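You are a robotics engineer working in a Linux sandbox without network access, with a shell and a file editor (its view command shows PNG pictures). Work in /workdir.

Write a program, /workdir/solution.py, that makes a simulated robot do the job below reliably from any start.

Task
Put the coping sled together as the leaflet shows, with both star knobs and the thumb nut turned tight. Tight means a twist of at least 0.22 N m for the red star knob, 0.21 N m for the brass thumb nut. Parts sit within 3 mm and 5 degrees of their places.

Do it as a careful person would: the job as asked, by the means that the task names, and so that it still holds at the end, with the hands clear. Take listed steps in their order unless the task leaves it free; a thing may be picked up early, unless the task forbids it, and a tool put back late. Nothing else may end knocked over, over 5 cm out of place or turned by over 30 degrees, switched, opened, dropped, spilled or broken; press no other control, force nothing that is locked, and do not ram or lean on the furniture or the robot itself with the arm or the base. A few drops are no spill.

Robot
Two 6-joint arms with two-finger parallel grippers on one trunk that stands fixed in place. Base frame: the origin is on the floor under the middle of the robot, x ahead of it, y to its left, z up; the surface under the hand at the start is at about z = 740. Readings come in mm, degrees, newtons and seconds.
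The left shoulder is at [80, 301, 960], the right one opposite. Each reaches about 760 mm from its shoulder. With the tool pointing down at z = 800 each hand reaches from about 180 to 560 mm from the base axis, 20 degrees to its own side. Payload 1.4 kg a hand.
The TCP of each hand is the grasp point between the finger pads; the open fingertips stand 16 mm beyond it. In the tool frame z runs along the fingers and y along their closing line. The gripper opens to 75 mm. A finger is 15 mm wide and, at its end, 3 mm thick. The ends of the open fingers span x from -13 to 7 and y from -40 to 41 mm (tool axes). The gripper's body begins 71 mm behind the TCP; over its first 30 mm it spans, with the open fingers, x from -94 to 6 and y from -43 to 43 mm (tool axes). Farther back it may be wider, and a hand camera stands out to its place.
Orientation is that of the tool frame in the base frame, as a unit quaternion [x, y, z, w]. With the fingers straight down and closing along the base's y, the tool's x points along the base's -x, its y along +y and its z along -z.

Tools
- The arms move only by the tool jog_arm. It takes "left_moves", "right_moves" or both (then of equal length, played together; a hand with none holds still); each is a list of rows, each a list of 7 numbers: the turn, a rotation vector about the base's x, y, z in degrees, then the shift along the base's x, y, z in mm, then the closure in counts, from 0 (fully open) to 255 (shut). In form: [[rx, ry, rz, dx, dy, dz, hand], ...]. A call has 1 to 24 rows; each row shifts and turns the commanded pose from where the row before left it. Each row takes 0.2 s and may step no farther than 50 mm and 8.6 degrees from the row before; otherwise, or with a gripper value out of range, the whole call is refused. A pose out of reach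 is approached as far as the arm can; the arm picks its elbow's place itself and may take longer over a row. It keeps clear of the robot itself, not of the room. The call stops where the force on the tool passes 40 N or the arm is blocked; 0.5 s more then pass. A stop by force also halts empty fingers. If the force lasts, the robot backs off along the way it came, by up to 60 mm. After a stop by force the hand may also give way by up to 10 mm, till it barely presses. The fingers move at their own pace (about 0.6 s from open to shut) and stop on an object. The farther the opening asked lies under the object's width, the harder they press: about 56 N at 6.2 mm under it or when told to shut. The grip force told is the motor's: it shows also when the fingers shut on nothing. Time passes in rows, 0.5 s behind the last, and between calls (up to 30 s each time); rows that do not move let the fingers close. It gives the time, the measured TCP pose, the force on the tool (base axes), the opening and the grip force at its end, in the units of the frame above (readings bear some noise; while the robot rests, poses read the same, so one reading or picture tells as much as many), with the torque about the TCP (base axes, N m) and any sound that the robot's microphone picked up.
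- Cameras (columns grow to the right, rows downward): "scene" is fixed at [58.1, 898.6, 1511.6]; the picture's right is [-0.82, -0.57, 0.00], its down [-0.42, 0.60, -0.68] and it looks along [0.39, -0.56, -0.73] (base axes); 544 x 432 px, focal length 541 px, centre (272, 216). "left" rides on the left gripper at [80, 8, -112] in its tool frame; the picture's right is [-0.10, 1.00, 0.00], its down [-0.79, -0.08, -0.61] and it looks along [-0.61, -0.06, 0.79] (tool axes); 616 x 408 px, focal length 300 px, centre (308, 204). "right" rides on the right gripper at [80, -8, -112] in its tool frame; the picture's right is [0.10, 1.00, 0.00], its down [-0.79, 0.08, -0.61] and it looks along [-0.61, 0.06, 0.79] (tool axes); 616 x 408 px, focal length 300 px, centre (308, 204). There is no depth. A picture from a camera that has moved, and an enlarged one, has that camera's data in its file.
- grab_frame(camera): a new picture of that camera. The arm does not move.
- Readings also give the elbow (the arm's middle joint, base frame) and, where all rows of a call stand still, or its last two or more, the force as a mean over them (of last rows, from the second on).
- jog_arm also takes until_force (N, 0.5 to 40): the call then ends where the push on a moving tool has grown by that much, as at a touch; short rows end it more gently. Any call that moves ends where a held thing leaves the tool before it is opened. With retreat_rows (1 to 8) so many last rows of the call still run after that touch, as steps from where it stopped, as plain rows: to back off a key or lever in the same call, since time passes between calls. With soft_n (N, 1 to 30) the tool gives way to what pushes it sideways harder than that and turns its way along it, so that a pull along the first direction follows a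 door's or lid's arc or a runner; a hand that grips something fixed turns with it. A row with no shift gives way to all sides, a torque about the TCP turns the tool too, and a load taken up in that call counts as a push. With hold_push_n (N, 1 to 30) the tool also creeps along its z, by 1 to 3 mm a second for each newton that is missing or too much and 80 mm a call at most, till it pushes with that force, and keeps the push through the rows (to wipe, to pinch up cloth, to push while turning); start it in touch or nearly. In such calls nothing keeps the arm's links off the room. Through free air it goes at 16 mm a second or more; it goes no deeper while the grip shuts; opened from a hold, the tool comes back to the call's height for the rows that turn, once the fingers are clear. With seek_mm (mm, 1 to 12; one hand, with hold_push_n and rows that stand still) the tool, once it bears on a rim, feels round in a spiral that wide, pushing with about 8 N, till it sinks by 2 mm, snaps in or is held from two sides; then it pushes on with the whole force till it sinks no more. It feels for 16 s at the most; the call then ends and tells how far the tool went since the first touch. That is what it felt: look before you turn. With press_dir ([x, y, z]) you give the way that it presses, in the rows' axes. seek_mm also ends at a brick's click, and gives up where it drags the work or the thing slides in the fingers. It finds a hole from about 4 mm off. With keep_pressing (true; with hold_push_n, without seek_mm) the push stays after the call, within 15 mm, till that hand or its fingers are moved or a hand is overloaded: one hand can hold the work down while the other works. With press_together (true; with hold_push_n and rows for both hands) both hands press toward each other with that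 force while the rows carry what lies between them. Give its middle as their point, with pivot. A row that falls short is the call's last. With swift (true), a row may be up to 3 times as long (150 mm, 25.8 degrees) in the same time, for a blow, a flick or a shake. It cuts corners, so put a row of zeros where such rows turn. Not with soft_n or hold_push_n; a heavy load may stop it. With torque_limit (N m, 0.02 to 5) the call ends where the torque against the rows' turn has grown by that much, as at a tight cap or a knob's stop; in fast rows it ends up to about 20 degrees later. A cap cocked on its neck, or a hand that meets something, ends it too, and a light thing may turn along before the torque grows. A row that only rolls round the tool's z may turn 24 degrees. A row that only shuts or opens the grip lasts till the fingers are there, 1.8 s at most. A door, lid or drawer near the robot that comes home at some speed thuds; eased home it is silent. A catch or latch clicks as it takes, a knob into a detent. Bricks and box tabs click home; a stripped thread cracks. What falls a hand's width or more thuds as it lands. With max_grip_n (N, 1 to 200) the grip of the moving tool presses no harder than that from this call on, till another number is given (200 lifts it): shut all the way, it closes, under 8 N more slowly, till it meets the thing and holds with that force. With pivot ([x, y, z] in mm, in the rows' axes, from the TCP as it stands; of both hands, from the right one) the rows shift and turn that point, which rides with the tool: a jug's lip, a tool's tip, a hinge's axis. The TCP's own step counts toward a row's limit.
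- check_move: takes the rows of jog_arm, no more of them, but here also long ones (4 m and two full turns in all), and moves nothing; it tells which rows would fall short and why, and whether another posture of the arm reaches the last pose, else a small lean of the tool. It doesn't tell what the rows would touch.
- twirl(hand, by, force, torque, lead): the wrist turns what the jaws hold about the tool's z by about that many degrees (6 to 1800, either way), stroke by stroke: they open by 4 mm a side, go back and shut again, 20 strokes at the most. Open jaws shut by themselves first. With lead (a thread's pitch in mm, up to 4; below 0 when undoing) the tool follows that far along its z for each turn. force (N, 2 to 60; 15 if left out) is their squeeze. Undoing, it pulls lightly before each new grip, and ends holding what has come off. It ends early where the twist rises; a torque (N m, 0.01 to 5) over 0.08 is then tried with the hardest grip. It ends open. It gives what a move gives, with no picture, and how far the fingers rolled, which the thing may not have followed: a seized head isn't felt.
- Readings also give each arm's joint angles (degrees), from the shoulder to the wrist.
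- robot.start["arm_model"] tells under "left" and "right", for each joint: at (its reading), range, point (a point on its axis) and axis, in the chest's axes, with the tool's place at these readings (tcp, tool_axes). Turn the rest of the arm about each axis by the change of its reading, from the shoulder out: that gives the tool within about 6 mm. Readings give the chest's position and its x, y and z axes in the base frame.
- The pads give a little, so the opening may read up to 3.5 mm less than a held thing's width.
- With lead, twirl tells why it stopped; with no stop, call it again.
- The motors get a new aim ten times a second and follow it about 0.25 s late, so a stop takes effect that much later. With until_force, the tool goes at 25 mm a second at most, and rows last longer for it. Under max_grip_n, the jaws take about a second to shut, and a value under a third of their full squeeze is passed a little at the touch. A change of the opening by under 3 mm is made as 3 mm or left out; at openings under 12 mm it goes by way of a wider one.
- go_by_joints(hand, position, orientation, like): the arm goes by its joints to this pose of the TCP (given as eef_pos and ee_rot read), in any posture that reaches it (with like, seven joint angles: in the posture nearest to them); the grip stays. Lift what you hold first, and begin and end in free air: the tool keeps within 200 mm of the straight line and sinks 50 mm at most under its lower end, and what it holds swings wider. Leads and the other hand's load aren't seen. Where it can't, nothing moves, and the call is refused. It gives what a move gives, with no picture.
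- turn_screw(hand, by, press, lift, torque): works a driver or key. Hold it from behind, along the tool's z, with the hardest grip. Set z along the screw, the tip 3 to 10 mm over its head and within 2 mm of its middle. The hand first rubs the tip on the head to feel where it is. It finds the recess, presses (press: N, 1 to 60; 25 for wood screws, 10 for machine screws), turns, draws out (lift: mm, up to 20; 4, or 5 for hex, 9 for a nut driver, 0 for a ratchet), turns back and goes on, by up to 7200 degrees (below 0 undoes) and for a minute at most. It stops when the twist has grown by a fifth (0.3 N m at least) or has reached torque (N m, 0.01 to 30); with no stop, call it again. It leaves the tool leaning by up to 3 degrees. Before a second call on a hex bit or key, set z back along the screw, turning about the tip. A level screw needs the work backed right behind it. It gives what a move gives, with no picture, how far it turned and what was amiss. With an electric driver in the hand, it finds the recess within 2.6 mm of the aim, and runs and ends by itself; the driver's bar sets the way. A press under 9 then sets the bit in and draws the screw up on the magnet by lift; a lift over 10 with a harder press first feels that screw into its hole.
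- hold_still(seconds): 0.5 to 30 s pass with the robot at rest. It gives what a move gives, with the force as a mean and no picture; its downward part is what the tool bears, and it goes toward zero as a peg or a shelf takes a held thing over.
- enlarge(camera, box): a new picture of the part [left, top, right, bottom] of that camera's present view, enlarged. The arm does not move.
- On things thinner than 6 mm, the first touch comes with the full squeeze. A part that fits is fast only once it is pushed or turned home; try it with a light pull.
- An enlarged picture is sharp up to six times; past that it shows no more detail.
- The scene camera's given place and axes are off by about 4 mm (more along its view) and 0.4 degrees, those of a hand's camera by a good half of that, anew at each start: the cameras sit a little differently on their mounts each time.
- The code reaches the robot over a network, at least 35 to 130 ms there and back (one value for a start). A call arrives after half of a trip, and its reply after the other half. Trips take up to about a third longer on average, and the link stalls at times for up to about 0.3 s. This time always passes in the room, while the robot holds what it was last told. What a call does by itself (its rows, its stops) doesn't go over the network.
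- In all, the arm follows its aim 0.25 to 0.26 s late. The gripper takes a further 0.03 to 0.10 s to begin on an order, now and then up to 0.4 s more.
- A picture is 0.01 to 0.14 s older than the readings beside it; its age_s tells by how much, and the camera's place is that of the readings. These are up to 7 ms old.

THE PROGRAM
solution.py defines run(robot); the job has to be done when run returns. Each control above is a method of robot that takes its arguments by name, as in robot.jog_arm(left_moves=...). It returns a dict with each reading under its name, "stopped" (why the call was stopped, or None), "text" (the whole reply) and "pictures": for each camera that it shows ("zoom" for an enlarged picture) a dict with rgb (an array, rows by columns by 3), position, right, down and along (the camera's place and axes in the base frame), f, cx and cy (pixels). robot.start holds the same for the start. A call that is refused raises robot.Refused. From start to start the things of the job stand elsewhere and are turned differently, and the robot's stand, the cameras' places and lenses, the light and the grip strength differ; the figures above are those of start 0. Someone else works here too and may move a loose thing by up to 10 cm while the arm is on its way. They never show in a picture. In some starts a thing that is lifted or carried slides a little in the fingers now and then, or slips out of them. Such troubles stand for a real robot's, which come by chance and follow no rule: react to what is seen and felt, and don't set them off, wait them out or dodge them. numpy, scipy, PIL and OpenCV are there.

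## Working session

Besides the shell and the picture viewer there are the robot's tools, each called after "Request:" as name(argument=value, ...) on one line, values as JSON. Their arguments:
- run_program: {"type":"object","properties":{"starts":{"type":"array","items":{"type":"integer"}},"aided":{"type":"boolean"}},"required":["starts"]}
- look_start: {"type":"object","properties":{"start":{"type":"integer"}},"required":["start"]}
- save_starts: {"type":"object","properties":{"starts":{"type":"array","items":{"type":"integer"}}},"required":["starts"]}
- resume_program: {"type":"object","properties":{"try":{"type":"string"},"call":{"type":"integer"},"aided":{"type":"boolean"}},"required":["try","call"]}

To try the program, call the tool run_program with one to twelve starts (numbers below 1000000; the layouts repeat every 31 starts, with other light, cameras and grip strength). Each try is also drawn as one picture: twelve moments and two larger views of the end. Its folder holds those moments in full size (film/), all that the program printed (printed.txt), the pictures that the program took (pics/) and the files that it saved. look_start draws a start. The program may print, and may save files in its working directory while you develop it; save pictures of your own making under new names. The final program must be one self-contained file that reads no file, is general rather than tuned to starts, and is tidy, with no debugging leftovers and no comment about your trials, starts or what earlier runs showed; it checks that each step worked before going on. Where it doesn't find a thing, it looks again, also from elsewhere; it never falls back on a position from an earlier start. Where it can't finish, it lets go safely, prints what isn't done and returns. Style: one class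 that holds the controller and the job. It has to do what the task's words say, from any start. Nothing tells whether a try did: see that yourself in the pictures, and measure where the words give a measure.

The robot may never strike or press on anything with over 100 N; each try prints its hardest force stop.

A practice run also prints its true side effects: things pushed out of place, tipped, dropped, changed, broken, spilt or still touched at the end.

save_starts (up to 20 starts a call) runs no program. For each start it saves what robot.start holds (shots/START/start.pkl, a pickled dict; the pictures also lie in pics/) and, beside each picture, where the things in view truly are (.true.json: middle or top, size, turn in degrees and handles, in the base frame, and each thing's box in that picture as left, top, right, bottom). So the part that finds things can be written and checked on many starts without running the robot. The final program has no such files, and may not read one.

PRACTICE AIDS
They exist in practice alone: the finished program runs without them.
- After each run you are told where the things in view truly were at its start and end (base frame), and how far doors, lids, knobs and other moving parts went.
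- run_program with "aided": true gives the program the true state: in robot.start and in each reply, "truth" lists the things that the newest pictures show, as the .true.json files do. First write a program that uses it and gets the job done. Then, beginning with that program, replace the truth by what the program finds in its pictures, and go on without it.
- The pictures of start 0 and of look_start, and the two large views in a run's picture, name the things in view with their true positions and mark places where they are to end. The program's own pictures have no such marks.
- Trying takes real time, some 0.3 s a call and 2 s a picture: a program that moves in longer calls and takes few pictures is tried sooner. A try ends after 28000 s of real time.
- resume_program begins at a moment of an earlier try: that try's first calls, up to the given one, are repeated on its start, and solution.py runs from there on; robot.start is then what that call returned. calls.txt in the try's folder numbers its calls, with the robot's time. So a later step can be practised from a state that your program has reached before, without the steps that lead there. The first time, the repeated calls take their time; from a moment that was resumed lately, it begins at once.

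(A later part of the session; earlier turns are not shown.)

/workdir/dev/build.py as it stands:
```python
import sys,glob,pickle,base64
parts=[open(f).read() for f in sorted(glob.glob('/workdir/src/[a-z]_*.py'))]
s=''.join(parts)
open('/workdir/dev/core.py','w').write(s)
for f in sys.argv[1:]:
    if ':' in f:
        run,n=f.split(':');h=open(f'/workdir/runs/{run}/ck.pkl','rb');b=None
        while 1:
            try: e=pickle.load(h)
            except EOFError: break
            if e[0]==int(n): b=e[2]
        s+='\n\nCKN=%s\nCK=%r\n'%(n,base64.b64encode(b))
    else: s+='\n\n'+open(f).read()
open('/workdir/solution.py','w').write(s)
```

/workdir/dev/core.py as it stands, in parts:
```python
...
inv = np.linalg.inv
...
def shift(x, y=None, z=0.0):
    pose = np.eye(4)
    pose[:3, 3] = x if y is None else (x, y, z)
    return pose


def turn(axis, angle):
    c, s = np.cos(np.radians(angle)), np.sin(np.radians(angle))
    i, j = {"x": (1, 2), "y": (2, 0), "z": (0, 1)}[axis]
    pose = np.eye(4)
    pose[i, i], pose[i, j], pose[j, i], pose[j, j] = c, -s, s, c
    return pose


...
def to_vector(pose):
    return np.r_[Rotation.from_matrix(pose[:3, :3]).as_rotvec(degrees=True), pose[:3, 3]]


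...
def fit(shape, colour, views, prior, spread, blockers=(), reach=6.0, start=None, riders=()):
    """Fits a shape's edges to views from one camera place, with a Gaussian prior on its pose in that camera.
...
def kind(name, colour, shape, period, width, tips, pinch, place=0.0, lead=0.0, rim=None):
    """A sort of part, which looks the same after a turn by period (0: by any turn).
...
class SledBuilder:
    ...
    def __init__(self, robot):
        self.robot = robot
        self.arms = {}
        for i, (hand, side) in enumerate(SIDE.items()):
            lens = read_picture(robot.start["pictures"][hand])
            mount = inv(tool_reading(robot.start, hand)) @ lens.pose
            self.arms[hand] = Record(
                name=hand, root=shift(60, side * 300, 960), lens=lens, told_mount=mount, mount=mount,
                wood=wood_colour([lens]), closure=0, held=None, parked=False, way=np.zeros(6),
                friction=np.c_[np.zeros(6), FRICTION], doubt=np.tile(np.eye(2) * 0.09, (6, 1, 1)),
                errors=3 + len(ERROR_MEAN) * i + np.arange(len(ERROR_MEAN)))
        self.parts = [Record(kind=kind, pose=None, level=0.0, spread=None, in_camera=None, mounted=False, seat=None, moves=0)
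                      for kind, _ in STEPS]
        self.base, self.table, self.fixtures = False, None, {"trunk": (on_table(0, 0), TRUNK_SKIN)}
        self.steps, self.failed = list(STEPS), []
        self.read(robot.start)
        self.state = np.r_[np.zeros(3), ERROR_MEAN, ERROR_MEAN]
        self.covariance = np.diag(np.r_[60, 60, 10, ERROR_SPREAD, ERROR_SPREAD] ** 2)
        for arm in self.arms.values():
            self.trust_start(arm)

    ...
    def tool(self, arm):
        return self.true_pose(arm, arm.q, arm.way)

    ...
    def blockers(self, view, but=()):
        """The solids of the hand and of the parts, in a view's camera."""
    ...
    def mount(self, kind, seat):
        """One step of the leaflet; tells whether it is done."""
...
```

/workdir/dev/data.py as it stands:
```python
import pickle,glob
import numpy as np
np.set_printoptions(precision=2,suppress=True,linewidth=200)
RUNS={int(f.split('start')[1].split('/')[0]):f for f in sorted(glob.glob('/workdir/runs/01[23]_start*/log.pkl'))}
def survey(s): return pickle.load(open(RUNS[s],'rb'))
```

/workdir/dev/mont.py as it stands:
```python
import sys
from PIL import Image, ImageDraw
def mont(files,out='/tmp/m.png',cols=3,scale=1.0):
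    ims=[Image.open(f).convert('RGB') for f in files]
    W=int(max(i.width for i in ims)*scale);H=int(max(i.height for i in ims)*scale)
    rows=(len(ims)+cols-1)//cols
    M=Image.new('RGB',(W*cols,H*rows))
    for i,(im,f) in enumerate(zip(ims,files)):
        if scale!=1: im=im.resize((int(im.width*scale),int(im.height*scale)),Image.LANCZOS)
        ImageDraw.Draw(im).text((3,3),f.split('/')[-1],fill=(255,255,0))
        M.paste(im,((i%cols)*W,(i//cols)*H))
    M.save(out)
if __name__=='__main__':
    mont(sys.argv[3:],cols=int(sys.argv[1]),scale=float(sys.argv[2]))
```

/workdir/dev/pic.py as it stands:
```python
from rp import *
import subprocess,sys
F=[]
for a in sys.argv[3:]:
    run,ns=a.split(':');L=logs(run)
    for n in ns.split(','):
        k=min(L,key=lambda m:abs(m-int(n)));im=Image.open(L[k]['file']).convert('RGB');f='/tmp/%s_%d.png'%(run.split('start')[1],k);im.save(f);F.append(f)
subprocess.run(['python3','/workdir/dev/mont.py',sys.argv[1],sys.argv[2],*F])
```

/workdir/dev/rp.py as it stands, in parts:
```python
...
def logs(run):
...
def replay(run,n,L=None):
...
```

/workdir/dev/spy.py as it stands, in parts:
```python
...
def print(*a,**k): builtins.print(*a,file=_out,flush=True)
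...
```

View /tmp/m.png

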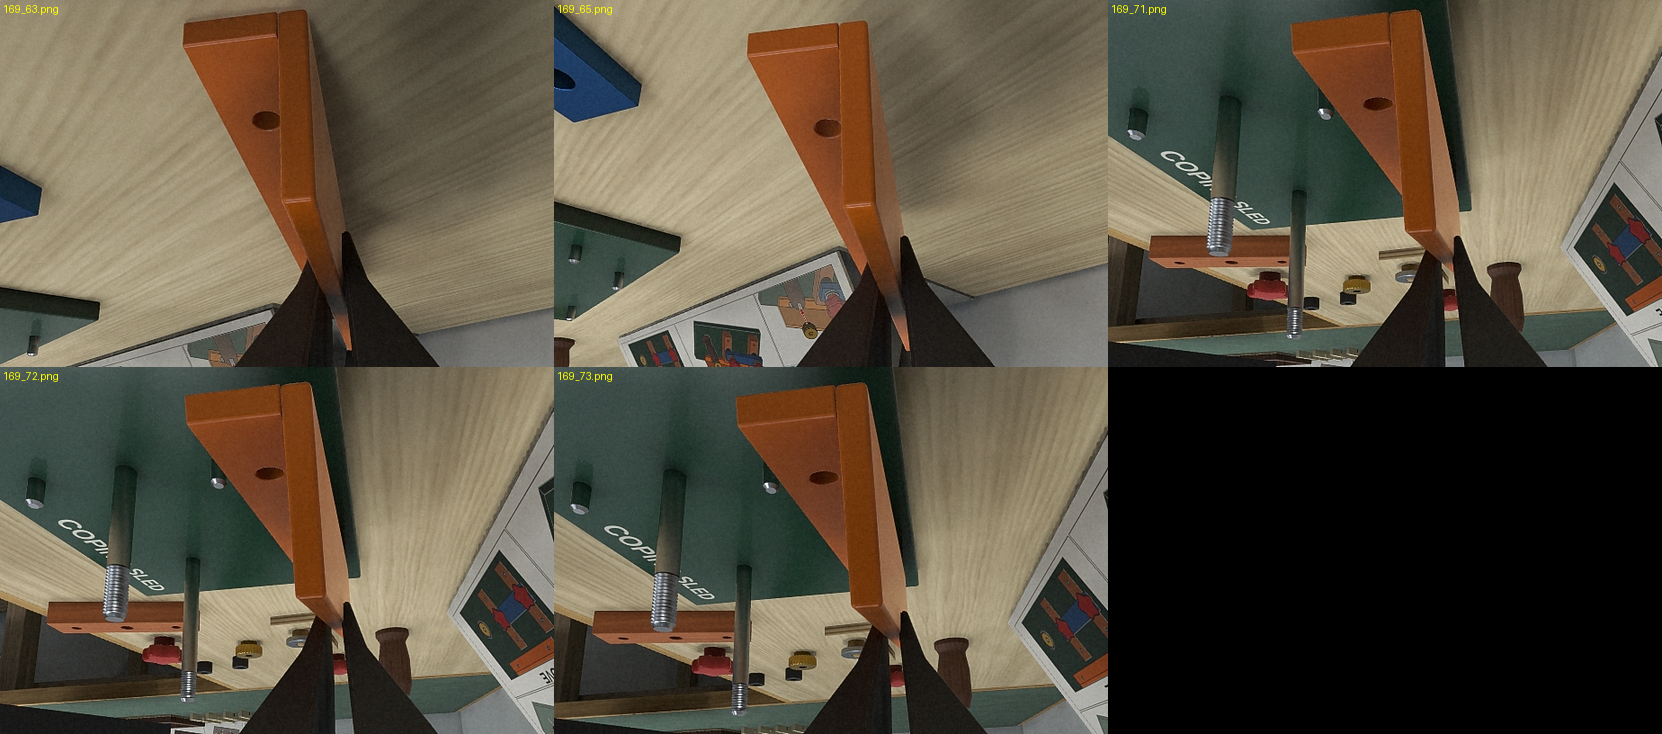

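```bash
cd /workdir; cat dev/rp.py; cat dev/py; sed -n 1,200p runs/057_start169/log.txt | cut -c1-200 | sed -n 8,70p
```

```text
from vv import *
def logs(run):
    f=open(f'/workdir/runs/{run}/views.pkl','rb');L=[]
    while 1:
        try: L.append(pickle.load(f))
        except EOFError: break
    P=[p for p in sorted(glob.glob(f'/workdir/runs/{run}/pics/*.png'),key=lambda p:int(p.split('/')[-1].split('_')[0])) if '/000_' not in p]
    C=[int(l.split()[0]) for l in open(f'/workdir/runs/{run}/calls.txt') if l.split()[-1] in('grab_frame','enlarge')]
    F=dict(zip(C[::-1],P[::-1]))
    for e in L: e['file']=F.get(e['n'])
    return {e['n']:e for e in L}
def replay(run,n,L=None):
    e=(L or logs(run))[n];s=int(run.split('start')[1].split('_')[0])
    S=SledBuilder(Record(start=pickle.load(open('/workdir/shots/0/start.pkl','rb'))));a=S.arms[e['h']]
    S.state,S.covariance,S.base,S.table=e['state'],e['cov'].astype(float),e['base'],e['table'];a.mount,a.wood,a.q,a.way,a.width=e['mount'],e['wood'],e['q'],e['way'],e['width']
    S.fixtures={k:(p,{'leaflet':LEAFLET_SKIN,'board':BOARD_SKIN,'trunk':TRUNK_SKIN}[k]) for k,p in e['fix'].items()}
    for p,d in zip(S.parts,e['parts']):
        p.__dict__.update(d)
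        if d['held']: a.held=p
    raw=np.array(Image.open(e['file']).convert('RGB'),np.float32)
    v=Record(raw=raw,size=np.array(raw.shape[1::-1]),arm=a,q=e['q'],way=e['way'],opening=e['width'],**e['pic'])
    return S,S.develop(v)
#!/bin/bash
cd /workdir; PYTHONPATH=/workdir/dev:$PYTHONPATH python3 "$@"
[54 118s] measure_loose sh 1.00/1.00 n 165 d [ 0.3 -0.2  0.  -2.1 -1.6  1.7]
[56 121s] measure_loose sh 1.00/1.00 n 157 d [ 0.3 -0.4  0.1 -4.2 -1.9  1.7]
[58 123s] measure_loose sh 1.00/1.00 n 154 d [ 0.3 -0.2  0.1 -3.6 -1.8  1.7]
[58 123s] reach_for True calls 4 miss [ 1.2  1.3 -1.9]
[60 124s] measure_held True w 5.3 sh 1.00/1.00 n 69 d [-0.   0.   0.1 -1.5 -1.9 -0.6]
[65 126s] measure_held True w 5.3 sh 1.00/1.00 n 126 d [ 0.  -0.1 -0.1  0.1 -0.   0.1]
[65 126s] take True
[68 130s] measure_held True w 4.8 sh 0.95/0.31 n 52 d [ 0.1  0.1 -0.1 -0.7  0.1  0.4]
[70 130s] misfit z24 [-1.4 -0.9 -2.1 -4.2 -9.4 -4.8] | sh 0.71/0.65 n 80 d [ 0.7 -0.7 -1.4  2.4  0.8  5.3]
[73 134s] misfit z23 [ -1.7   0.6  -1.9  -5.1 -11.3  -7.3] | sh 0.92/0.65 n 108 d [ 0.4 -0.9 -1.1  3.1 -0.2  2.4]
[76 136s] misfit z23 [-0.3  1.4 -0.4 -4.  -5.2 -6.2] | sh 0.83/0.62 n 96 d [ 0.3 -0.9 -0.8  1.2  1.4  3.1]
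[79 137s] misfit z23 [ 0.   1.5 -0.2 -3.6 -4.3 -5.8] | sh 0.82/0.71 n 95 d [ 0.1 -0.6 -0.7  0.7  1.1  1.7]
[82 139s] misfit z23 [ 0.   1.6 -0.1 -3.6 -4.2 -6.2] | sh 0.84/0.71 n 97 d [ 0.1 -0.6 -0.5  0.8  0.7  1.1]
[85 140s] misfit z23 [ 0.1  1.5 -0.4 -3.2 -4.  -6.1] | sh 0.83/0.66 n 95 d [ 0.1 -0.5 -0.6  0.8  1.   0.8]
[88 142s] misfit z23 [ 0.1  1.6 -0.5 -3.6 -4.4 -6.5] | sh 0.94/0.64 n 107 d [ 0.  -0.6 -0.7  1.6  0.4  0.5]
[91 144s] misfit z23 [ 0.5  2.1 -0.2 -3.9 -3.2 -7.6] | sh 0.92/0.69 n 107 d [-0.1 -0.6 -0.8  2.   0.6 -0. ]
[94 145s] misfit z23 [ 1.1  1.8 -0.1 -1.8  1.7 -5.7] | sh 0.91/0.61 n 104 d [ 0.2 -0.7 -0.5 -0.8  2.6  1.8]
[97 147s] misfit z23 [ 1.   1.8 -0.3 -2.2  0.7 -6.2] | sh 0.90/0.62 n 104 d [ 0.1 -0.8 -0.6  0.4  1.9  1.2]
[97 147s] aim 0.7437528278757805
[101 150s] misfit z24 [ 1.2  2.  -0.3 -1.9  1.6 -5. ] | sh 0.93/0.70 n 106 d [-0.2 -0.5 -0.6 -0.7  2.   0.5]
[102 154s] wiggle 
[104 154s] misfit z24 [ 2.6  3.1 -0.2 -7.8 -0.2 -4.4] | sh 0.92/0.65 n 105 d [-0.  -0.3 -0.6  2.3  0.9 -0.4]
[104 154s] enter False
[105 156s] sink to 20 b0 got 15.5 [0.2 0.5 0.9 2.7]
[106 156s] measure_held True w 4.6 sh 0.87/0.70 n 52 d [-0.1  0.   0.  -0.4  0.1  0.4]
[108 156s] misfit z23 [-1.9 -1.4 -1.3 -1.2 -1.9 -8.2] | sh 0.74/0.64 n 118 d [-0.2 -0.5 -0.6  1.   0.1  0.7]
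[111 159s] misfit z23 [-1.6 -0.6  0.4 -3.5  0.6 -7.5] | sh 0.90/0.70 n 104 d [ 0.1 -0.6 -0.3  0.8  1.3 -0.3]
[114 160s] misfit z23 [-1.5 -0.8  0.3 -3.4  0.6 -7.4] | sh 0.89/0.66 n 103 d [ 0.1 -0.5 -0.4  0.7  0.8 -0.9]
[117 162s] misfit z23 [-1.6 -0.8  0.2 -3.5  0.7 -7.4] | sh 0.89/0.65 n 103 d [-0.1 -0.5 -0.4  0.7 -0.1 -0.8]
[120 164s] misfit z23 [-1.7 -1.2 -0.3 -3.6  0.9 -7.5] | sh 0.88/0.62 n 103 d [-0.1 -0.5 -0.4  0.5 -0.4 -0.8]
[123 165s] misfit z23 [-1.6 -1.1 -0.2 -3.2  1.2 -7.3] | sh 0.90/0.72 n 103 d [-0.1 -0.4 -0.4  0.3  0.5 -0.3]
[126 167s] misfit z23 [-1.6 -1.  -0.1 -3.2  1.1 -7.1] | sh 0.88/0.63 n 101 d [-0.1 -0.3 -0.4  0.4  0.4 -0.1]
[129 168s] misfit z23 [-1.7 -0.9  0.1 -3.3  1.2 -7.3] | sh 0.90/0.68 n 103 d [-0.1 -0.3 -0.3  0.3  0.5 -0.3]
[132 170s] misfit z23 [-1.7 -0.8  0.1 -3.   1.5 -7.3] | sh 0.90/0.67 n 103 d [-0.2 -0.3 -0.2  0.1  0.7 -0.3]
[135 171s] misfit z23 [-1.7 -1.  -0.2 -3.   1.5 -7.1] | sh 0.89/0.68 n 102 d [-0.1 -0.2 -0.3 -0.3  0.7 -0.3]
[138 173s] misfit z23 [-1.8 -1.3 -0.3 -3.4  1.  -7.3] | sh 0.89/0.67 n 102 d [-0.1 -0.2 -0.3  0.2 -0.1 -0.9]
[141 174s] misfit z23 [-1.9 -1.2  0.  -3.1  2.1 -7.2] | sh 0.90/0.68 n 104 d [-0.1 -0.3 -0.2 -0.5  0.4 -0.5]
[142 176s] enter False
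[143 176s] measure_held True w 4.8 sh 0.85/0.62 n 52 d [-0.1  0.3  0.1 -0.3 -0.1 -0.1]
[145 176s] misfit z23 [-2.2 -1.3 -0.1 -3.   1.3 -7. ] | sh 0.90/0.74 n 103 d [-0.3 -0.2 -0.2 -0.1 -0.2 -0.3]
[148 179s] misfit z23 [-2.1 -1.3 -0.1 -3.4  0.6 -7. ] | sh 0.89/0.71 n 102 d [-0.1 -0.1 -0.3  0.3 -0.2 -0.3]
[151 180s] misfit z23 [-2.1 -1.1  0.  -3.1  1.3 -7.1] | sh 0.89/0.67 n 102 d [-0.2 -0.2 -0.2 -0.1  0.3 -0.8]
[154 182s] misfit z23 [-2.2 -1.4 -0.5 -3.5  1.3 -7. ] | sh 0.90/0.64 n 104 d [-0.2 -0.2 -0.2 -0.6 -0.4 -0.3]
[157 184s] misfit z23 [-2.2 -1.1  0.1 -3.4  0.9 -7.1] | sh 0.89/0.64 n 103 d [-0.2 -0.1 -0.2 -0.1 -0.  -0.9]
[160 185s] misfit z23 [-2.2 -0.9  0.2 -2.5  2.  -6.6] | sh 0.89/0.69 n 102 d [-0.5 -0.1 -0.1 -1.1 -0.6 -1. ]
[163 187s] misfit z23 [-2.3 -1.2  0.1 -3.4  1.9 -6.8] | sh 0.88/0.70 n 101 d [-0.2 -0.2 -0.  -1.  -0.8 -1.1]
[166 188s] misfit z23 [-2.4 -1.1  0.1 -3.7  1.6 -6.8] | sh 0.89/0.65 n 104 d [-0.1 -0.2 -0.  -0.6 -1.1  0.3]
[169 190s] misfit z23 [-2.4 -1.1  0.1 -3.1  2.1 -6.5] | sh 0.90/0.67 n 104 d [-0.  -0.1 -0.  -1.1 -0.1  0.7]
[172 191s] misfit z23 [-2.5 -0.9  0.1 -2.6  2.8 -5.9] | sh 0.87/0.61 n 100 d [ 0.  -0.1  0.1 -1.5  0.2  1. ]
[175 193s] misfit z23 [-2.6 -0.9  0.1 -2.7  2.5 -6. ] | sh 0.89/0.64 n 102 d [ 0.  -0.1  0.  -1.2  0.2  0.8]
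[178 194s] misfit z23 [-2.9 -0.7  0.2 -3.6  0.8 -6.7] | sh 0.91/0.63 n 105 d [-0.1 -0.1  0.1  0.7 -1.  -0. ]
[179 196s] enter False
[180 196s] measure_held True w 4.8 sh 0.85/0.62 n 52 d [ 0.  -0.4 -0.2 -0.3 -0.1  0.5]
[182 196s] misfit z23 [-2.8 -0.6  0.  -3.5 -0.8 -7.9] | sh 0.91/0.65 n 107 d [-0.1 -0.1 -0.2  1.2 -1.  -0.5]
[185 199s] misfit z23 [-2.4 -1.   0.  -1.8  3.  -5.5] | sh 0.88/0.64 n 101 d [ 0.3 -0.2  0.  -1.   1.8  1.5]
[188 200s] misfit z23 [-2.8 -0.6 -0.1 -3.5 -0.6 -8.1] | sh 0.88/0.66 n 103 d [-0.1 -0.1 -0.1  1.2 -0.  -0.9]
[191 202s] misfit z23 [-2.8 -0.7 -0.1 -3.4  0.3 -7.5] | sh 0.90/0.66 n 104 d [ 0.1 -0.3  0.   1.1  0.6 -0.2]
[194 204s] misfit z23 [-2.7 -0.8 -0.1 -3.1  1.2 -6.8] | sh 0.88/0.66 n 101 d [ 0.1 -0.1 -0.  -0.4  0.1 -0.1]
[197 205s] misfit z23 [-2.7 -0.7  0.  -3.7  0.2 -7.3] | sh 0.89/0.63 n 102 d [-0.  -0.  -0.1  0.2 -0.7 -0.4]
[200 207s] misfit z23 [-2.6 -0.5 -0.1 -3.7 -0.8 -7.9] | sh 0.88/0.68 n 102 d [-0.3  0.  -0.2  1.2 -0.8 -0.9]
[203 208s] misfit z23 [-2.2 -1.  -0.  -2.8  2.5 -6.1] | sh 0.87/0.68 n 100 d [ 0.1 -0.1  0.  -1.1  1.2  0.4]
[206 210s] misfit z23 [-2.3 -1.  -0.  -3.3  2.  -6.3] | sh 0.90/0.64 n 103 d [-0.1 -0.   0.1 -1.2 -0.3  0.8]
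[209 211s] misfit z23 [-2.4 -1.   0.1 -2.9  2.5 -5.9] | sh 0.87/0.70 n 100 d [-0.  -0.   0.1 -1.9  0.3  1.2]
```

```bash
cd /workdir; cat > /tmp/a.py <<'E'
from rp import *
import sys
np.set_printoptions(precision=1,suppress=True,linewidth=200)
run=sys.argv[1];a,b=map(int,sys.argv[2:4])
L=logs(run);last=None
for n in sorted(L):
    if a<=n<=b and L[n]['pic']['f']<400:
        e=L[n];S,v=replay(run,n,L);arm=v.arm
        print(n,e['q'].round(2),'way',e['way'].round(1),'tool',S.tool(arm)[:3,3],'base',e['state'][:3],'off',e['state'][arm.errors[:6]])
E
dev/py /tmp/a.py 057_start169 60 145; dev/py dev/pic.py 3 0.9 057_start169:68,69,70,110,111,140
```

```text
69 [ -1.7  62.9  46.3  69.8 -34.7 -92.7] way [-1. -1.  1. -1. -1. -1.] tool [569.4 236.2 820.4] base [497.5 214.6 -90.6] off [ 0.4  1.3 -1.1  1.6 -0.5  2.6]
72 [ -1.8  60.4  50.5  66.8 -34.8 -93.5] way [-1. -1.  1. -1. -1. -1.] tool [567.6 236.9 819. ] base [496.4 214.6 -91.2] off [ 0.5  1.6 -0.8  1.3 -0.3  2.7]
75 [ -1.7  60.7  50.7  66.8 -36.3 -95.5] way [-0.6  1.   1.  -1.  -1.  -1. ] tool [567.6 233.4 818.2] base [496.  214.6 -91.5] off [ 0.6  1.6 -0.7  1.3 -0.1  2.8]
78 [ -1.6  60.6  50.9  66.8 -36.6 -95.9] way [-0.1 -0.7  1.  -1.  -1.  -1. ] tool [567.1 233.3 816.3] base [496.1 215.  -91.7] off [ 0.6  1.7 -0.6  1.2  0.   2.8]
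81 [ -1.6  60.6  50.9  66.8 -36.7 -96.1] way [ 0.1 -1.   1.  -1.  -1.  -1. ] tool [567.  233.2 816. ] base [496.2 215.2 -91.9] off [ 0.6  1.7 -0.6  1.1  0.1  2.8]
84 [ -1.6  60.6  50.9  66.7 -36.7 -95.6] way [ 0.3 -1.   1.  -1.  -1.   1. ] tool [566.9 233.  815.7] base [496.4 215.4 -92. ] off [ 0.6  1.7 -0.5  1.1  0.2  2.8]
87 [ -1.6  60.6  50.9  66.7 -36.8 -96. ] way [ 0.7 -1.   1.  -0.8 -1.  -1. ] tool [566.9 232.6 815.7] base [496.5 215.5 -92.1] off [ 0.6  1.7 -0.5  1.1  0.2  2.9]
90 [ -1.6  60.5  51.   66.7 -37.4 -96.7] way [ 1. -1.  1. -0. -1. -1.] tool [567.3 231.2 816.1] base [496.6 215.6 -92.2] off [ 0.7  1.7 -0.5  1.   0.3  2.9]
93 [ -1.6  60.9  51.   66.7 -38.1 -96.6] way [ 1.   1.  -0.2  0.4 -1.  -1. ] tool [567.4 229.7 816. ] base [496.7 215.6 -92.2] off [ 0.7  1.6 -0.4  1.   0.4  2.9]
96 [ -1.6  60.7  50.8  66.8 -37.8 -96.6] way [ 1.  -1.  -1.   1.   0.8 -1. ] tool [567.2 229.7 815.9] base [496.9 215.9 -92.3] off [ 0.7  1.7 -0.3  0.9  0.4  2.9]
100 [ -1.6  61.3  50.5  66.8 -38.  -96.6] way [ 0.8  1.   1.  -1.  -0.3 -0.8] tool [567.5 230.  814.3] base [497.  216.2 -92.4] off [ 0.7  1.7 -0.3  0.9  0.5  2.9]
103 [ -1.2  61.2  51.2  65.3 -39.2 -97.1] way [0.8 1.  1.  0.  0.  0. ] tool [571.4 229.9 812.8] base [497.3 216.4 -92.4] off [ 0.7  1.7 -0.2  0.8  0.6  3. ]
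107 [ -2.4  64.2  43.9  72.1 -35.6 -96.2] way [-1.  1. -1.  1.  1.  1.] tool [568.4 231.5 815.1] base [497.4 216.4 -92.5] off [ 0.7  1.7 -0.2  0.8  0.6  3. ]
110 [ -2.4  65.   42.8  72.3 -36.5 -98.3] way [-0.6  1.  -1.   1.  -1.  -1. ] tool [571.5 229.9 813.8] base [497.5 216.6 -92.5] off [ 0.7  1.7 -0.3  0.8  0.6  3. ]
113 [ -2.4  65.2  42.4  72.7 -36.5 -98.1] way [-0.1  1.  -1.   1.  -0.9  0.8] tool [571.2 229.9 813.1] base [497.6 216.6 -92.5] off [ 0.7  1.7 -0.3  0.8  0.7  3. ]
116 [ -2.4  65.3  42.4  72.8 -36.5 -98. ] way [ 0.2  1.  -1.   1.  -1.   0.3] tool [570.7 229.8 813. ] base [497.6 216.7 -92.5] off [ 0.7  1.7 -0.4  0.9  0.7  3.1]
119 [ -2.4  65.5  41.9  73.  -36.2 -97.3] way [ 0.5  1.  -1.   1.  -0.   1. ] tool [570.7 229.8 813.1] base [497.7 216.8 -92.5] off [ 0.8  1.7 -0.4  0.9  0.8  3.1]
122 [ -2.4  65.5  41.9  73.  -36.2 -97.7] way [ 0.6  1.  -0.5  1.   0.2 -1. ] tool [571.1 229.7 813.4] base [497.7 216.8 -92.5] off [ 0.8  1.6 -0.4  0.9  0.8  3.2]
125 [ -2.4  65.6  41.8  73.1 -36.1 -97.8] way [ 0.7  1.   1.   1.   0.6 -1. ] tool [571.1 229.7 813.5] base [497.8 216.9 -92.5] off [ 0.8  1.6 -0.5  1.   0.8  3.2]
128 [ -2.4  65.6  41.8  73.1 -36.1 -97.9] way [ 0.9  1.   1.   1.   0.4 -1. ] tool [571.4 229.7 813.5] base [497.9 216.9 -92.6] off [ 0.8  1.6 -0.5  1.   0.9  3.2]
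131 [ -2.4  65.6  41.8  73.  -36.  -97.9] way [ 1.   1.   1.   1.   0.7 -1. ] tool [571.4 229.6 813.5] base [498.  217.  -92.6] off [ 0.8  1.6 -0.6  1.   0.9  3.2]
134 [ -2.4  65.6  41.9  72.9 -35.9 -97.5] way [1.  0.9 1.  0.5 1.  1. ] tool [571.4 229.8 813.4] base [498.1 217.  -92.6] off [ 0.8  1.7 -0.6  1.1  0.9  3.2]
137 [ -2.4  66.2  40.6  73.8 -35.9 -97.4] way [ 1.   1.  -1.   1.   1.   0.5] tool [571.4 229.9 812.9] base [498.1 217.1 -92.6] off [ 0.8  1.7 -0.7  1.1  0.9  3.3]
140 [ -2.5  66.2  40.6  73.8 -35.8 -97.7] way [ 1.  1. -1.  1.  1. -1.] tool [571.5 229.7 813.1] base [498.2 217.1 -92.6] off [ 0.8  1.6 -0.7  1.1  0.9  3.3]
144 [ -2.5  66.2  40.6  73.9 -35.8 -97.7] way [ 1.   1.  -0.6  1.   1.  -0.7] tool [571.2 229.7 813. ] base [498.2 217.1 -92.6] off [ 0.8  1.6 -0.8  1.2  0.9  3.3]
```

View /tmp/m.png

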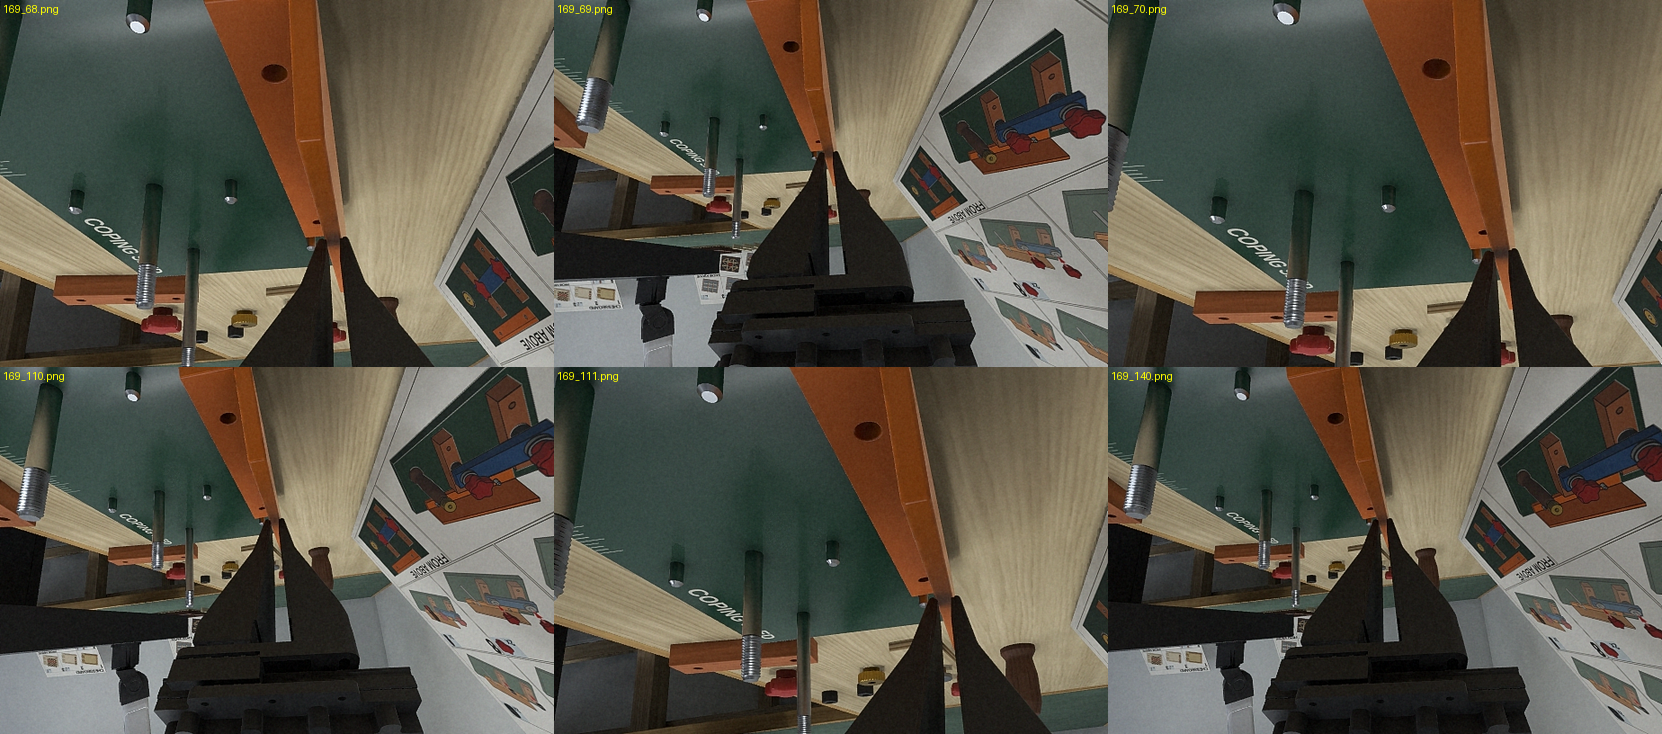

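```bash
cd /workdir; cat dev/vv.py | head -30; cat > /tmp/b.py <<'E'
from rp import *
import sys,time
np.set_printoptions(precision=1,suppress=True,linewidth=200)
for run,n0,ns in (('057_start169',65,(68,69)),('058_start169',68,(71,))):
  L=logs(run)
  for n in ns:
    S,v=replay(run,n,L);arm=v.arm;part=arm.held;kind=part.kind
    ic=[p for p in L[n0]['parts'] if p['held']][0]['in_camera']
    print(run,n,'in tool',to_vector(arm.mount@ic))
    tool_in_cam=inv(arm.mount)
    res=[]
    for ang in range(-32,33,8):
      for dz in (0,6,12):
        for dx in (-10,0,10):
          st=tool_in_cam@turn('y',ang)@arm.mount@ic@shift(dx,0,-dz)
          r=fit(kind.shape,kind.rim,[v],st,np.diag([1,5,1.5,6,1.5,4])**2,S.blockers(v,[part]),5)
          res.append((r.share+r.ends,r.share,r.ends,r.count,ang,dx,dz,to_vector(inv(ic)@r.pose)))
    for r in sorted(res,key=lambda r:-r[0])[:6]: print('  %.2f %.2f %.2f %d'%r[:4],r[4:7],r[7])
E
time dev/py /tmp/b.py
```

```text
import os;os.system('python3 /workdir/dev/build.py >/dev/null; true') if 0 else None
import glob
exec(''.join(open(f).read() for f in sorted(glob.glob('/workdir/src/[a-z]_*.py'))))
import pickle,json,time
from PIL import Image
from data import *
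def load(path):
    d=json.load(open(path+'.json'));d['rgb']=np.array(Image.open(path+'.png').convert('RGB'));return nview(d)
def woodof(im):
    c=im.reshape(-1,3)[::7]+1;a=c[:,0]/c[:,1];b=c[:,1]/c[:,2];m=(a>1.0)&(a<1.35)&(b>1.12)&(b<1.55)&(c[:,1]>90)
    return np.median(c[m],0)
def nview(pic,wood=None):
    v=read_picture(pic);v.image=v.raw/(woodof(v.raw) if wood is None else wood).astype(np.float32);return v
def draw(view,shape,pose,k=1,blockers=(),im=None):
    if im is None: im=cv2.resize(view.raw.astype(np.uint8),None,fx=k,fy=k,interpolation=cv2.INTER_CUBIC)
    P,N,G=contour(shape,pose,blockers)
    for u,g in zip(project(view,apply(pose,P))*k,G):
        if abs(u).max()<1e4: cv2.circle(im,(int((u[0]-.5)*16),int((u[1]-.5)*16)),14,[(0,255,0),(0,255,255),(255,255,0),(255,0,255),(0,0,255)][g],-1,cv2.LINE_AA,4)
    return im
def save(ims,cols=3,f='/tmp/m.png',k=1):
    H=max(i.shape[0] for i in ims);W=max(i.shape[1] for i in ims)
    M=np.zeros((H*((len(ims)+cols-1)//cols),W*cols,3),np.uint8)
    for i,im in enumerate(ims): M[i//cols*H:i//cols*H+im.shape[0],i%cols*W:i%cols*W+im.shape[1]]=im
    if k!=1: M=cv2.resize(M,None,fx=k,fy=k,interpolation=cv2.INTER_AREA)
    cv2.imwrite(f,M[...,::-1])
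def tune(items,make,p0,sig,colour,rounds=4,reach=1.5,spread=(2,2,2,5,5,5)):
    """items: [views,pose,blockers,(extra)]; make(p,item)->shape. Fits shape numbers with the poses free."""
    p=np.array(p0,float);sig=np.array(sig,float);S=np.diag(np.array(spread,float)**2)
    from scipy.spatial import cKDTree
    for r in range(rounds):
057_start169 68 in tool [  -0.8 -144.9    0.4    4.   -11.3   40.1]
  2.00 1.00 1.00 73 (16, 10, 12) [ -0.3   6.   -1.4  -2.9  -0.3 -22.9]
  1.96 0.98 0.98 55 (-8, -10, 12) [ -0.4  -1.    1.   -2.    2.2 -15.6]
  1.93 1.00 0.93 52 (-8, -10, 6) [ -1.   -2.6   1.6  -3.5   3.4 -12. ]
  1.81 1.00 0.81 72 (24, 10, 12) [ -0.2   6.1  -1.4  -1.6  -0.4 -23.4]
  1.69 0.98 0.71 50 (-16, -10, 12) [ -0.9  -5.    2.4   3.8   3.  -13.4]
  1.67 1.00 0.67 72 (16, 0, 6) [ -0.2   6.4  -1.5   1.   -0.6 -24.3]
057_start169 69 in tool [  -0.8 -144.9    0.4    4.   -11.3   40.1]
  2.00 1.00 1.00 72 (16, 10, 12) [ -0.3   6.1  -1.4  -3.2  -0.3 -22.7]
  1.96 0.98 0.98 52 (-8, -10, 12) [ -0.4  -3.1   1.8  -1.3   2.8 -13.9]
  1.96 0.97 0.99 70 (8, 0, 12) [ -0.3   6.1  -1.4  -3.3  -0.3 -22.6]
  1.92 0.96 0.96 52 (-8, -10, 6) [ -1.2  -2.1   1.4  -3.1   3.  -13. ]
  1.82 0.98 0.84 51 (-16, -10, 6) [ -1.3  -2.4   1.5   2.4   3.4 -11.8]
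  1.82 0.98 0.84 54 (0, 0, 6) [  0.5  -0.7   1.   -0.1   3.6 -11.5]
058_start169 71 in tool [  -0.8 -144.5    0.2    4.7  -11.4   36.9]
  1.95 0.96 0.99 66 (8, -10, 0) [  0.   15.8  -0.4  -8.7   0.2 -19.5]
  1.94 0.94 0.99 65 (16, -10, 6) [  0.   15.8  -0.4  -8.7   0.2 -19.5]
  1.94 0.94 0.99 65 (8, 0, 6) [  0.1  15.8  -0.4  -8.6   0.2 -19.6]
  1.94 0.94 0.99 65 (16, 0, 12) [  0.1  15.8  -0.4  -8.6   0.1 -19.6]
  1.94 0.94 0.99 65 (24, 10, 12) [  0.1  15.8  -0.4  -8.6   0.1 -19.6]
  1.43 0.77 0.65 41 (16, -10, 12) [ -0.4  15.8  -0.3 -23.8   0.6 -14.3]
real	0m13.435s
user	0m13.501s
sys	0m0.094s
```

```bash
cd /workdir; dev/py /tmp/a.py 057_start50 100 175; grep -n "" runs/057_start50/log.txt | sed -n 1,400p | awk -F'[][]' '{split($2,a," "); if (a[1]+0>=100 && a[1]+0<=175) print}' | cut -c1-170 | head -50; awk '$1>=105 && $1<=175' runs/057_start50/calls.txt | awk '{printf "%s:%s:%s ", $1,$2,substr($4,1,3)}'
```

```text
100 [11.9 49.3 78.5 43.4  0.7  3.9] way [-1.  1. -1. -1.  1. -1.] tool [490.3 394.2 785.9] base [503.3 175.4 -86.4] off [ 0.7  1.4 -0.4  2.7 -0.1 -0.2]
102 [11.9 50.6 79.3 42.9  0.2  4.4] way [-0.8  1.   1.  -1.  -1.   1. ] tool [484.3 392.2 774.1] base [503.3 175.4 -86.4] off [ 0.7  1.4 -0.4  2.7 -0.1 -0.2]
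104 [11.9 50.6 79.3 42.9  0.1  4.5] way [-0.8  1.   1.  -1.  -1.   1. ] tool [484.3 391.9 773.9] base [503.3 175.4 -86.4] off [ 0.7  1.4 -0.4  2.7 -0.1 -0.2]
106 [11.9 45.9 75.6 51.4  0.2  4.5] way [-0.7 -1.  -1.   1.  -0.4  0.8] tool [483.1 391.7 822.5] base [503.3 175.4 -86.4] off [ 0.7  1.4 -0.4  2.7 -0.1 -0.2]
112 [-14.4  72.9  25.3  79.1   6.7 107.6] way [-1.  1. -1.  1.  1.  1.] tool [584.7 152.7 816.5] base [503.3 175.4 -86.4] off [ 0.7  1.4 -0.4  2.7 -0.1 -0.2]
113 [-14.4  73.   25.3  79.2   6.7 107.6] way [-1.  1. -1.  1.  1.  1.] tool [584.5 152.8 816.3] base [503.3 175.4 -86.4] off [ 0.7  1.4 -0.4  2.7 -0.1 -0.2]
117 [-14.2  75.   24.5  78.3   6.5 107.2] way [ 0.4  1.  -1.   1.  -0.1 -1. ] tool [584.1 152.5 800.1] base [507.2 175.  -86.5] off [ 0.7  1.8 -1.6  3.8  0.  -0.3]
120 [-14.2  74.   25.9  78.8   6.9 107.3] way [ 0.5 -1.   1.   1.   1.   0.6] tool [580.3 153.9 802.3] base [508.  174.9 -86.5] off [ 0.7  1.8 -1.9  3.7  0.  -0.3]
123 [-14.2  72.3  24.3  77.9   7.1 107.3] way [ 0.6 -1.  -1.  -1.   1.   0.4] tool [592.2 151.3 824.1] base [508.2 174.9 -86.5] off [ 0.6  1.8 -1.9  3.8  0.  -0.2]
126 [-14.2  73.9  26.6  78.8   7.1 107.3] way [1.  1.  1.  1.  1.  0.4] tool [578.1 154.6 801.1] base [508.4 174.9 -86.5] off [ 0.7  1.8 -2.   3.7  0.  -0.2]
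130 [-14.3  75.2  22.2  76.3   7.2 107.3] way [ 1.   1.  -1.  -1.   1.   0.6] tool [599.6 149.1 809.9] base [508.4 174.8 -86.6] off [ 0.7  1.8 -1.9  3.8  0.  -0.2]
133 [-14.3  71.8  28.7  78.4   6.4 107.3] way [ 1.  -1.   1.   1.  -1.   0.5] tool [576.1 153.6 808.7] base [508.6 174.7 -86.6] off [ 0.7  1.9 -2.1  3.9  0.1 -0.3]
137 [-14.2  72.9  28.5  78.    6.5 107.3] way [ 1.   1.   1.  -1.  -0.2  0.2] tool [576.3 154.  802.4] base [508.2 174.6 -86.6] off [ 0.7  1.8 -2.2  3.9  0.1 -0.3]
140 [-14.2  72.1  26.5  78.1   7.2 107.3] way [ 1.  -1.  -1.  -0.4  1.   0.2] tool [585.  153.3 816.4] base [507.8 174.6 -86.6] off [ 0.7  1.8 -2.2  3.9  0.1 -0.2]
143 [-14.3  74.2  28.2  77.6   6.7 107.4] way [ 1.   1.   1.  -1.  -1.   0.5] tool [576.3 155.1 792. ] base [507.7 174.7 -86.6] off [ 0.7  1.8 -2.2  3.9  0.1 -0.2]
146 [-14.3  73.1  28.9  77.5   6.5 107. ] way [ 1. -1.  1. -1. -1. -1.] tool [576.4 154.5 797.6] base [507.4 174.6 -86.6] off [ 0.8  1.7 -2.3  4.   0.1 -0.2]
149 [-14.2  72.6  29.6  77.5   6.6 107.1] way [ 1.  -1.   1.  -1.   0.  -0.2] tool [575.4 155.1 798.8] base [507.2 174.5 -86.6] off [ 0.8  1.7 -2.4  4.1  0.1 -0.2]
152 [-14.2  71.7  28.3  78.3   6.7 107.1] way [ 1.  -1.  -1.   1.   0.5  0.2] tool [579.2 154.6 811.9] base [506.9 174.6 -86.6] off [ 0.8  1.8 -2.5  4.2  0.1 -0.2]
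155 [-14.2  71.9  28.6  78.    6.7 107.1] way [ 0.8  1.   1.  -1.   1.   0.9] tool [579.  154.2 810.7] base [506.8 174.6 -86.6] off [ 0.8  1.8 -2.4  4.2  0.2 -0.2]
156 [-14.2  71.9  28.5  78.1   6.7 107.1] way [ 0.8  1.   1.  -1.   1.   0.9] tool [579.  154.2 810.7] base [506.8 174.6 -86.6] off [ 0.8  1.8 -2.4  4.2  0.2 -0.2]
159 [-14.2  73.8  27.8  78.    6.6 107.1] way [ 1.   1.  -1.  -1.   1.   0.8] tool [577.  154.8 796.5] base [506.6 174.6 -86.6] off [ 0.8  1.7 -2.4  4.2  0.2 -0.2]
162 [-14.3  72.8  28.2  78.    5.8 107.1] way [ 1.  -1.   1.  -0.8 -1.   1. ] tool [577.7 153.  803.2] base [506.6 174.6 -86.6] off [ 0.8  1.7 -2.4  4.2  0.2 -0.2]
164 [-14.3  71.8  28.4  78.7   5.8 107.1] way [ 1.  -1.   1.  -0.8 -1.   1. ] tool [576.4 152.8 811.4] base [506.6 174.6 -86.6] off [ 0.8  1.7 -2.4  4.2  0.2 -0.2]
165 [-14.3  71.7  28.5  78.6   5.8 107.1] way [ 1.  -1.   1.  -0.8 -1.   1. ] tool [576.4 152.8 811.4] base [506.6 174.6 -86.6] off [ 0.8  1.7 -2.4  4.2  0.2 -0.2]
169 [-14.3  73.2  27.9  77.6   6.4 107.2] way [ 1.  1. -1. -1.  1.  1.] tool [579.2 153.2 801.6] base [506.5 174.7 -86.6] off [ 0.8  1.7 -2.4  4.2  0.2 -0.2]
172 [-14.2  72.7  28.7  77.4   6.6 107.1] way [ 1.  -1.   1.  -1.   1.   0.7] tool [579.1 154.6 802.2] base [506.4 174.7 -86.6] off [ 0.9  1.7 -2.4  4.2  0.2 -0.2]
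175 [-14.2  72.3  27.7  78.6   6.5 107.1] way [ 1.  -1.  -1.   1.   1.   0.5] tool [578.6 154.5 808.4] base [506.3 174.7 -86.6] off [ 0.9  1.7 -2.4  4.2  0.2 -0.2]
33:[100 180s] measure_loose sh 1.00/1.00 n 116 d [ 0.1 -0.2  0.1  0.7 -1.   1. ]
34:[102 181s] measure_loose sh 1.00/1.00 n 105 d [ 0.1  0.   0.   0.3 -0.5  1.1]
35:[102 181s] reach_for True calls 4 miss [-2.3  0.8 -2.9]
36:[104 183s] measure_held True w 5.4 sh 1.00/1.00 n 94 d [-0.5 -0.2  0.4 -0.1  0.8 -0.4]
37:[109 185s] measure_held True w 5.4 sh 1.00/0.97 n 126 d [-0.1  0.1 -0.  -0.2  0.  -0.3]
38:[109 185s] take True
39:[112 190s] measure_held True w 5.4 sh 1.00/1.00 n 97 d [ 0.1  0.2  0.  -0.1 -0.  -0.1]
40:[114 190s] misfit z24 [ -0.    1.7  -0.2  -2.5   3.  -14. ] | sh 0.99/0.96 n 112 d [ 0.  -0.3 -0.1  1.5  7.1  1.6]
41:[118 194s] misfit z23 [ 0.1  1.6  0.1 -4.1  3.3  0.1] | sh 1.00/0.91 n 89 d [-0.7  0.1  0.  -0.3 -0.7 -0.9]
42:[121 195s] misfit z23 [-0.3  0.6  0.1  0.5  1.8 -2.4] | sh 0.99/0.93 n 90 d [ 0.  -0.1 -0.1  0.1  0.8  0.5]
43:[124 196s] misfit z23 [  0.5   4.7   0.1 -14.9   4.6 -23.6] | sh 1.00/0.94 n 99 d [-0.4  0.1 -0.1 -0.1 -0.7  0.6]
44:[127 198s] misfit z23 [-0.8  0.   0.   3.4 -0.4 -2.8] | sh 1.00/0.93 n 121 d [ 0.2 -0.2 -0.2  1.1  1.  -1.1]
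45:[131 201s] misfit z23 [  0.1   4.8   0.  -18.6   4.   -4.5] | sh 1.00/0.85 n 82 d [-0.  -0.3 -0.2  2.3  1.6  2.2]
46:[134 202s] misfit z23 [ -0.1   1.2  -0.1  -2.1   1.  -13.5] | sh 0.77/0.79 n 92 d [-0.9  0.2 -0.2  0.1 -7.4 -3.3]
47:[138 205s] misfit z23 [-0.3 -0.2 -0.   2.2  1.1 -2.4] | sh 1.00/0.98 n 90 d [ 0.3 -0.1 -0.1  0.  -1.9  0.4]
48:[141 206s] misfit z23 [ -0.2   2.5  -0.1  -8.3   1.5 -17.4] | sh 1.00/0.94 n 109 d [ 0.  -0.  -0.1  0.4 -1.9 -0.9]
49:[144 208s] misfit z23 [-0.7 -0.4 -0.2  1.2 -0.9  8. ] | sh 1.00/0.87 n 86 d [ 0.  -0.  -0.2  0.6 -2.9  0.6]
50:[147 210s] misfit z23 [-0.5 -0.2  0.   0.7 -0.1  2.8] | sh 1.00/0.95 n 87 d [ 0.2 -0.  -0.2  0.3 -2.8  1.2]
51:[150 211s] misfit z23 [-0.5 -0.2  0.   0.8 -0.1  1.4] | sh 1.00/0.94 n 87 d [-0.  -0.1 -0.1 -0.2 -3.5  1.2]
52:[153 213s] misfit z23 [ -0.3   0.7  -0.   -1.6   0.4 -11.9] | sh 1.00/0.97 n 119 d [ 0.3 -0.2 -0.1  0.2 -1.   0.2]
53:[154 214s] enter False
54:[155 214s] measure_held True w 5.4 sh 1.00/1.00 n 97 d [ 0.   0.  -0.  -0.1  0.  -0.1]
55:[157 214s] misfit z23 [ -0.3   0.7   0.   -1.5   0.3 -11.4] | sh 1.00/0.97 n 122 d [ 0.3 -0.2 -0.2  0.6 -0.9 -0.7]
56:[160 216s] misfit z23 [-0.6 -0.3 -0.   0.9 -0.7  2.2] | sh 1.00/0.94 n 88 d [ 0.1 -0.2 -0.2  1.  -1.3 -0.7]
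57:[163 217s] misfit z23 None | sh 0.54/0.79 n 50 d [ 0.2  0.1 -0.3  0.1 -0.8 -0.7]
58:[163 217s] enter False
59:[164 217s] measure_held True w 5.4 sh 1.00/1.00 n 97 d [ 0.1  0.1  0.  -0.1  0.   0. ]
60:[166 217s] misfit z23 [  0.2   0.1  -0.1   1.4   1.9 -10.7] | sh 1.00/0.96 n 119 d [ 0.4  0.1 -0.3  0.4 -0.9  0.6]
61:[170 220s] misfit z23 [-0.2  0.5 -0.1 -2.   1.1 -1.7] | sh 1.00/0.98 n 90 d [ 0.1 -0.1 -0.2  0.9 -1.3  0.1]
62:[173 222s] misfit z23 [-0.3  0.5 -0.1 -2.2  0.8 -2. ] | sh 1.00/0.94 n 90 d [ 0.1 -0.  -0.1 -0.3 -1.5  0.6]
105:184.7:jog 106:184.8:enl 107:184.9:enl 108:185.0:enl 109:185.1:enl 110:189.7:jog 111:190.5:go_ 112:190.6:enl 113:190.8:gra 114:190.8:enl 115:192.8:jog 116:193.6:go_ 117:193.7:gra 118:193.8:enl 119:195.1:jog 120:195.1:gra 121:195.2:enl 122:196.5:jog 123:196.6:gra 124:196.7:enl 125:198.4:jog 126:198.5:gra 127:198.6:enl 128:199.9:jog 129:200.7:go_ 130:200.7:gra 131:200.8:enl 132:202.5:jog 133:202.6:gra 134:202.7:enl 135:204.0:jog 136:204.8:go_ 137:204.8:gra 138:204.9:enl 139:206.2:jog 140:206.3:gra 141:206.4:enl 142:208.0:jog 143:208.1:gra 144:208.1:enl 145:209.7:jog 146:209.7:gra 147:209.8:enl 148:211.1:jog 149:211.2:gra 150:211.2:enl 151:212.6:jog 152:212.6:gra 153:212.7:enl 154:214.0:jog 155:214.1:enl 156:214.3:gra 157:214.3:enl 158:215.7:jog 159:215.7:gra 160:215.8:enl 161:217.1:jog 162:217.2:gra 163:217.5:enl 164:217.8:enl 165:218.0:gra 166:218.1:enl 167:219.4:jog 168:220.2:go_ 169:220.2:gra 170:220.3:enl 171:221.6:jog 172:221.7:gra 173:221.8:enl 174:223.1:jog 175:223.2:gra 
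```

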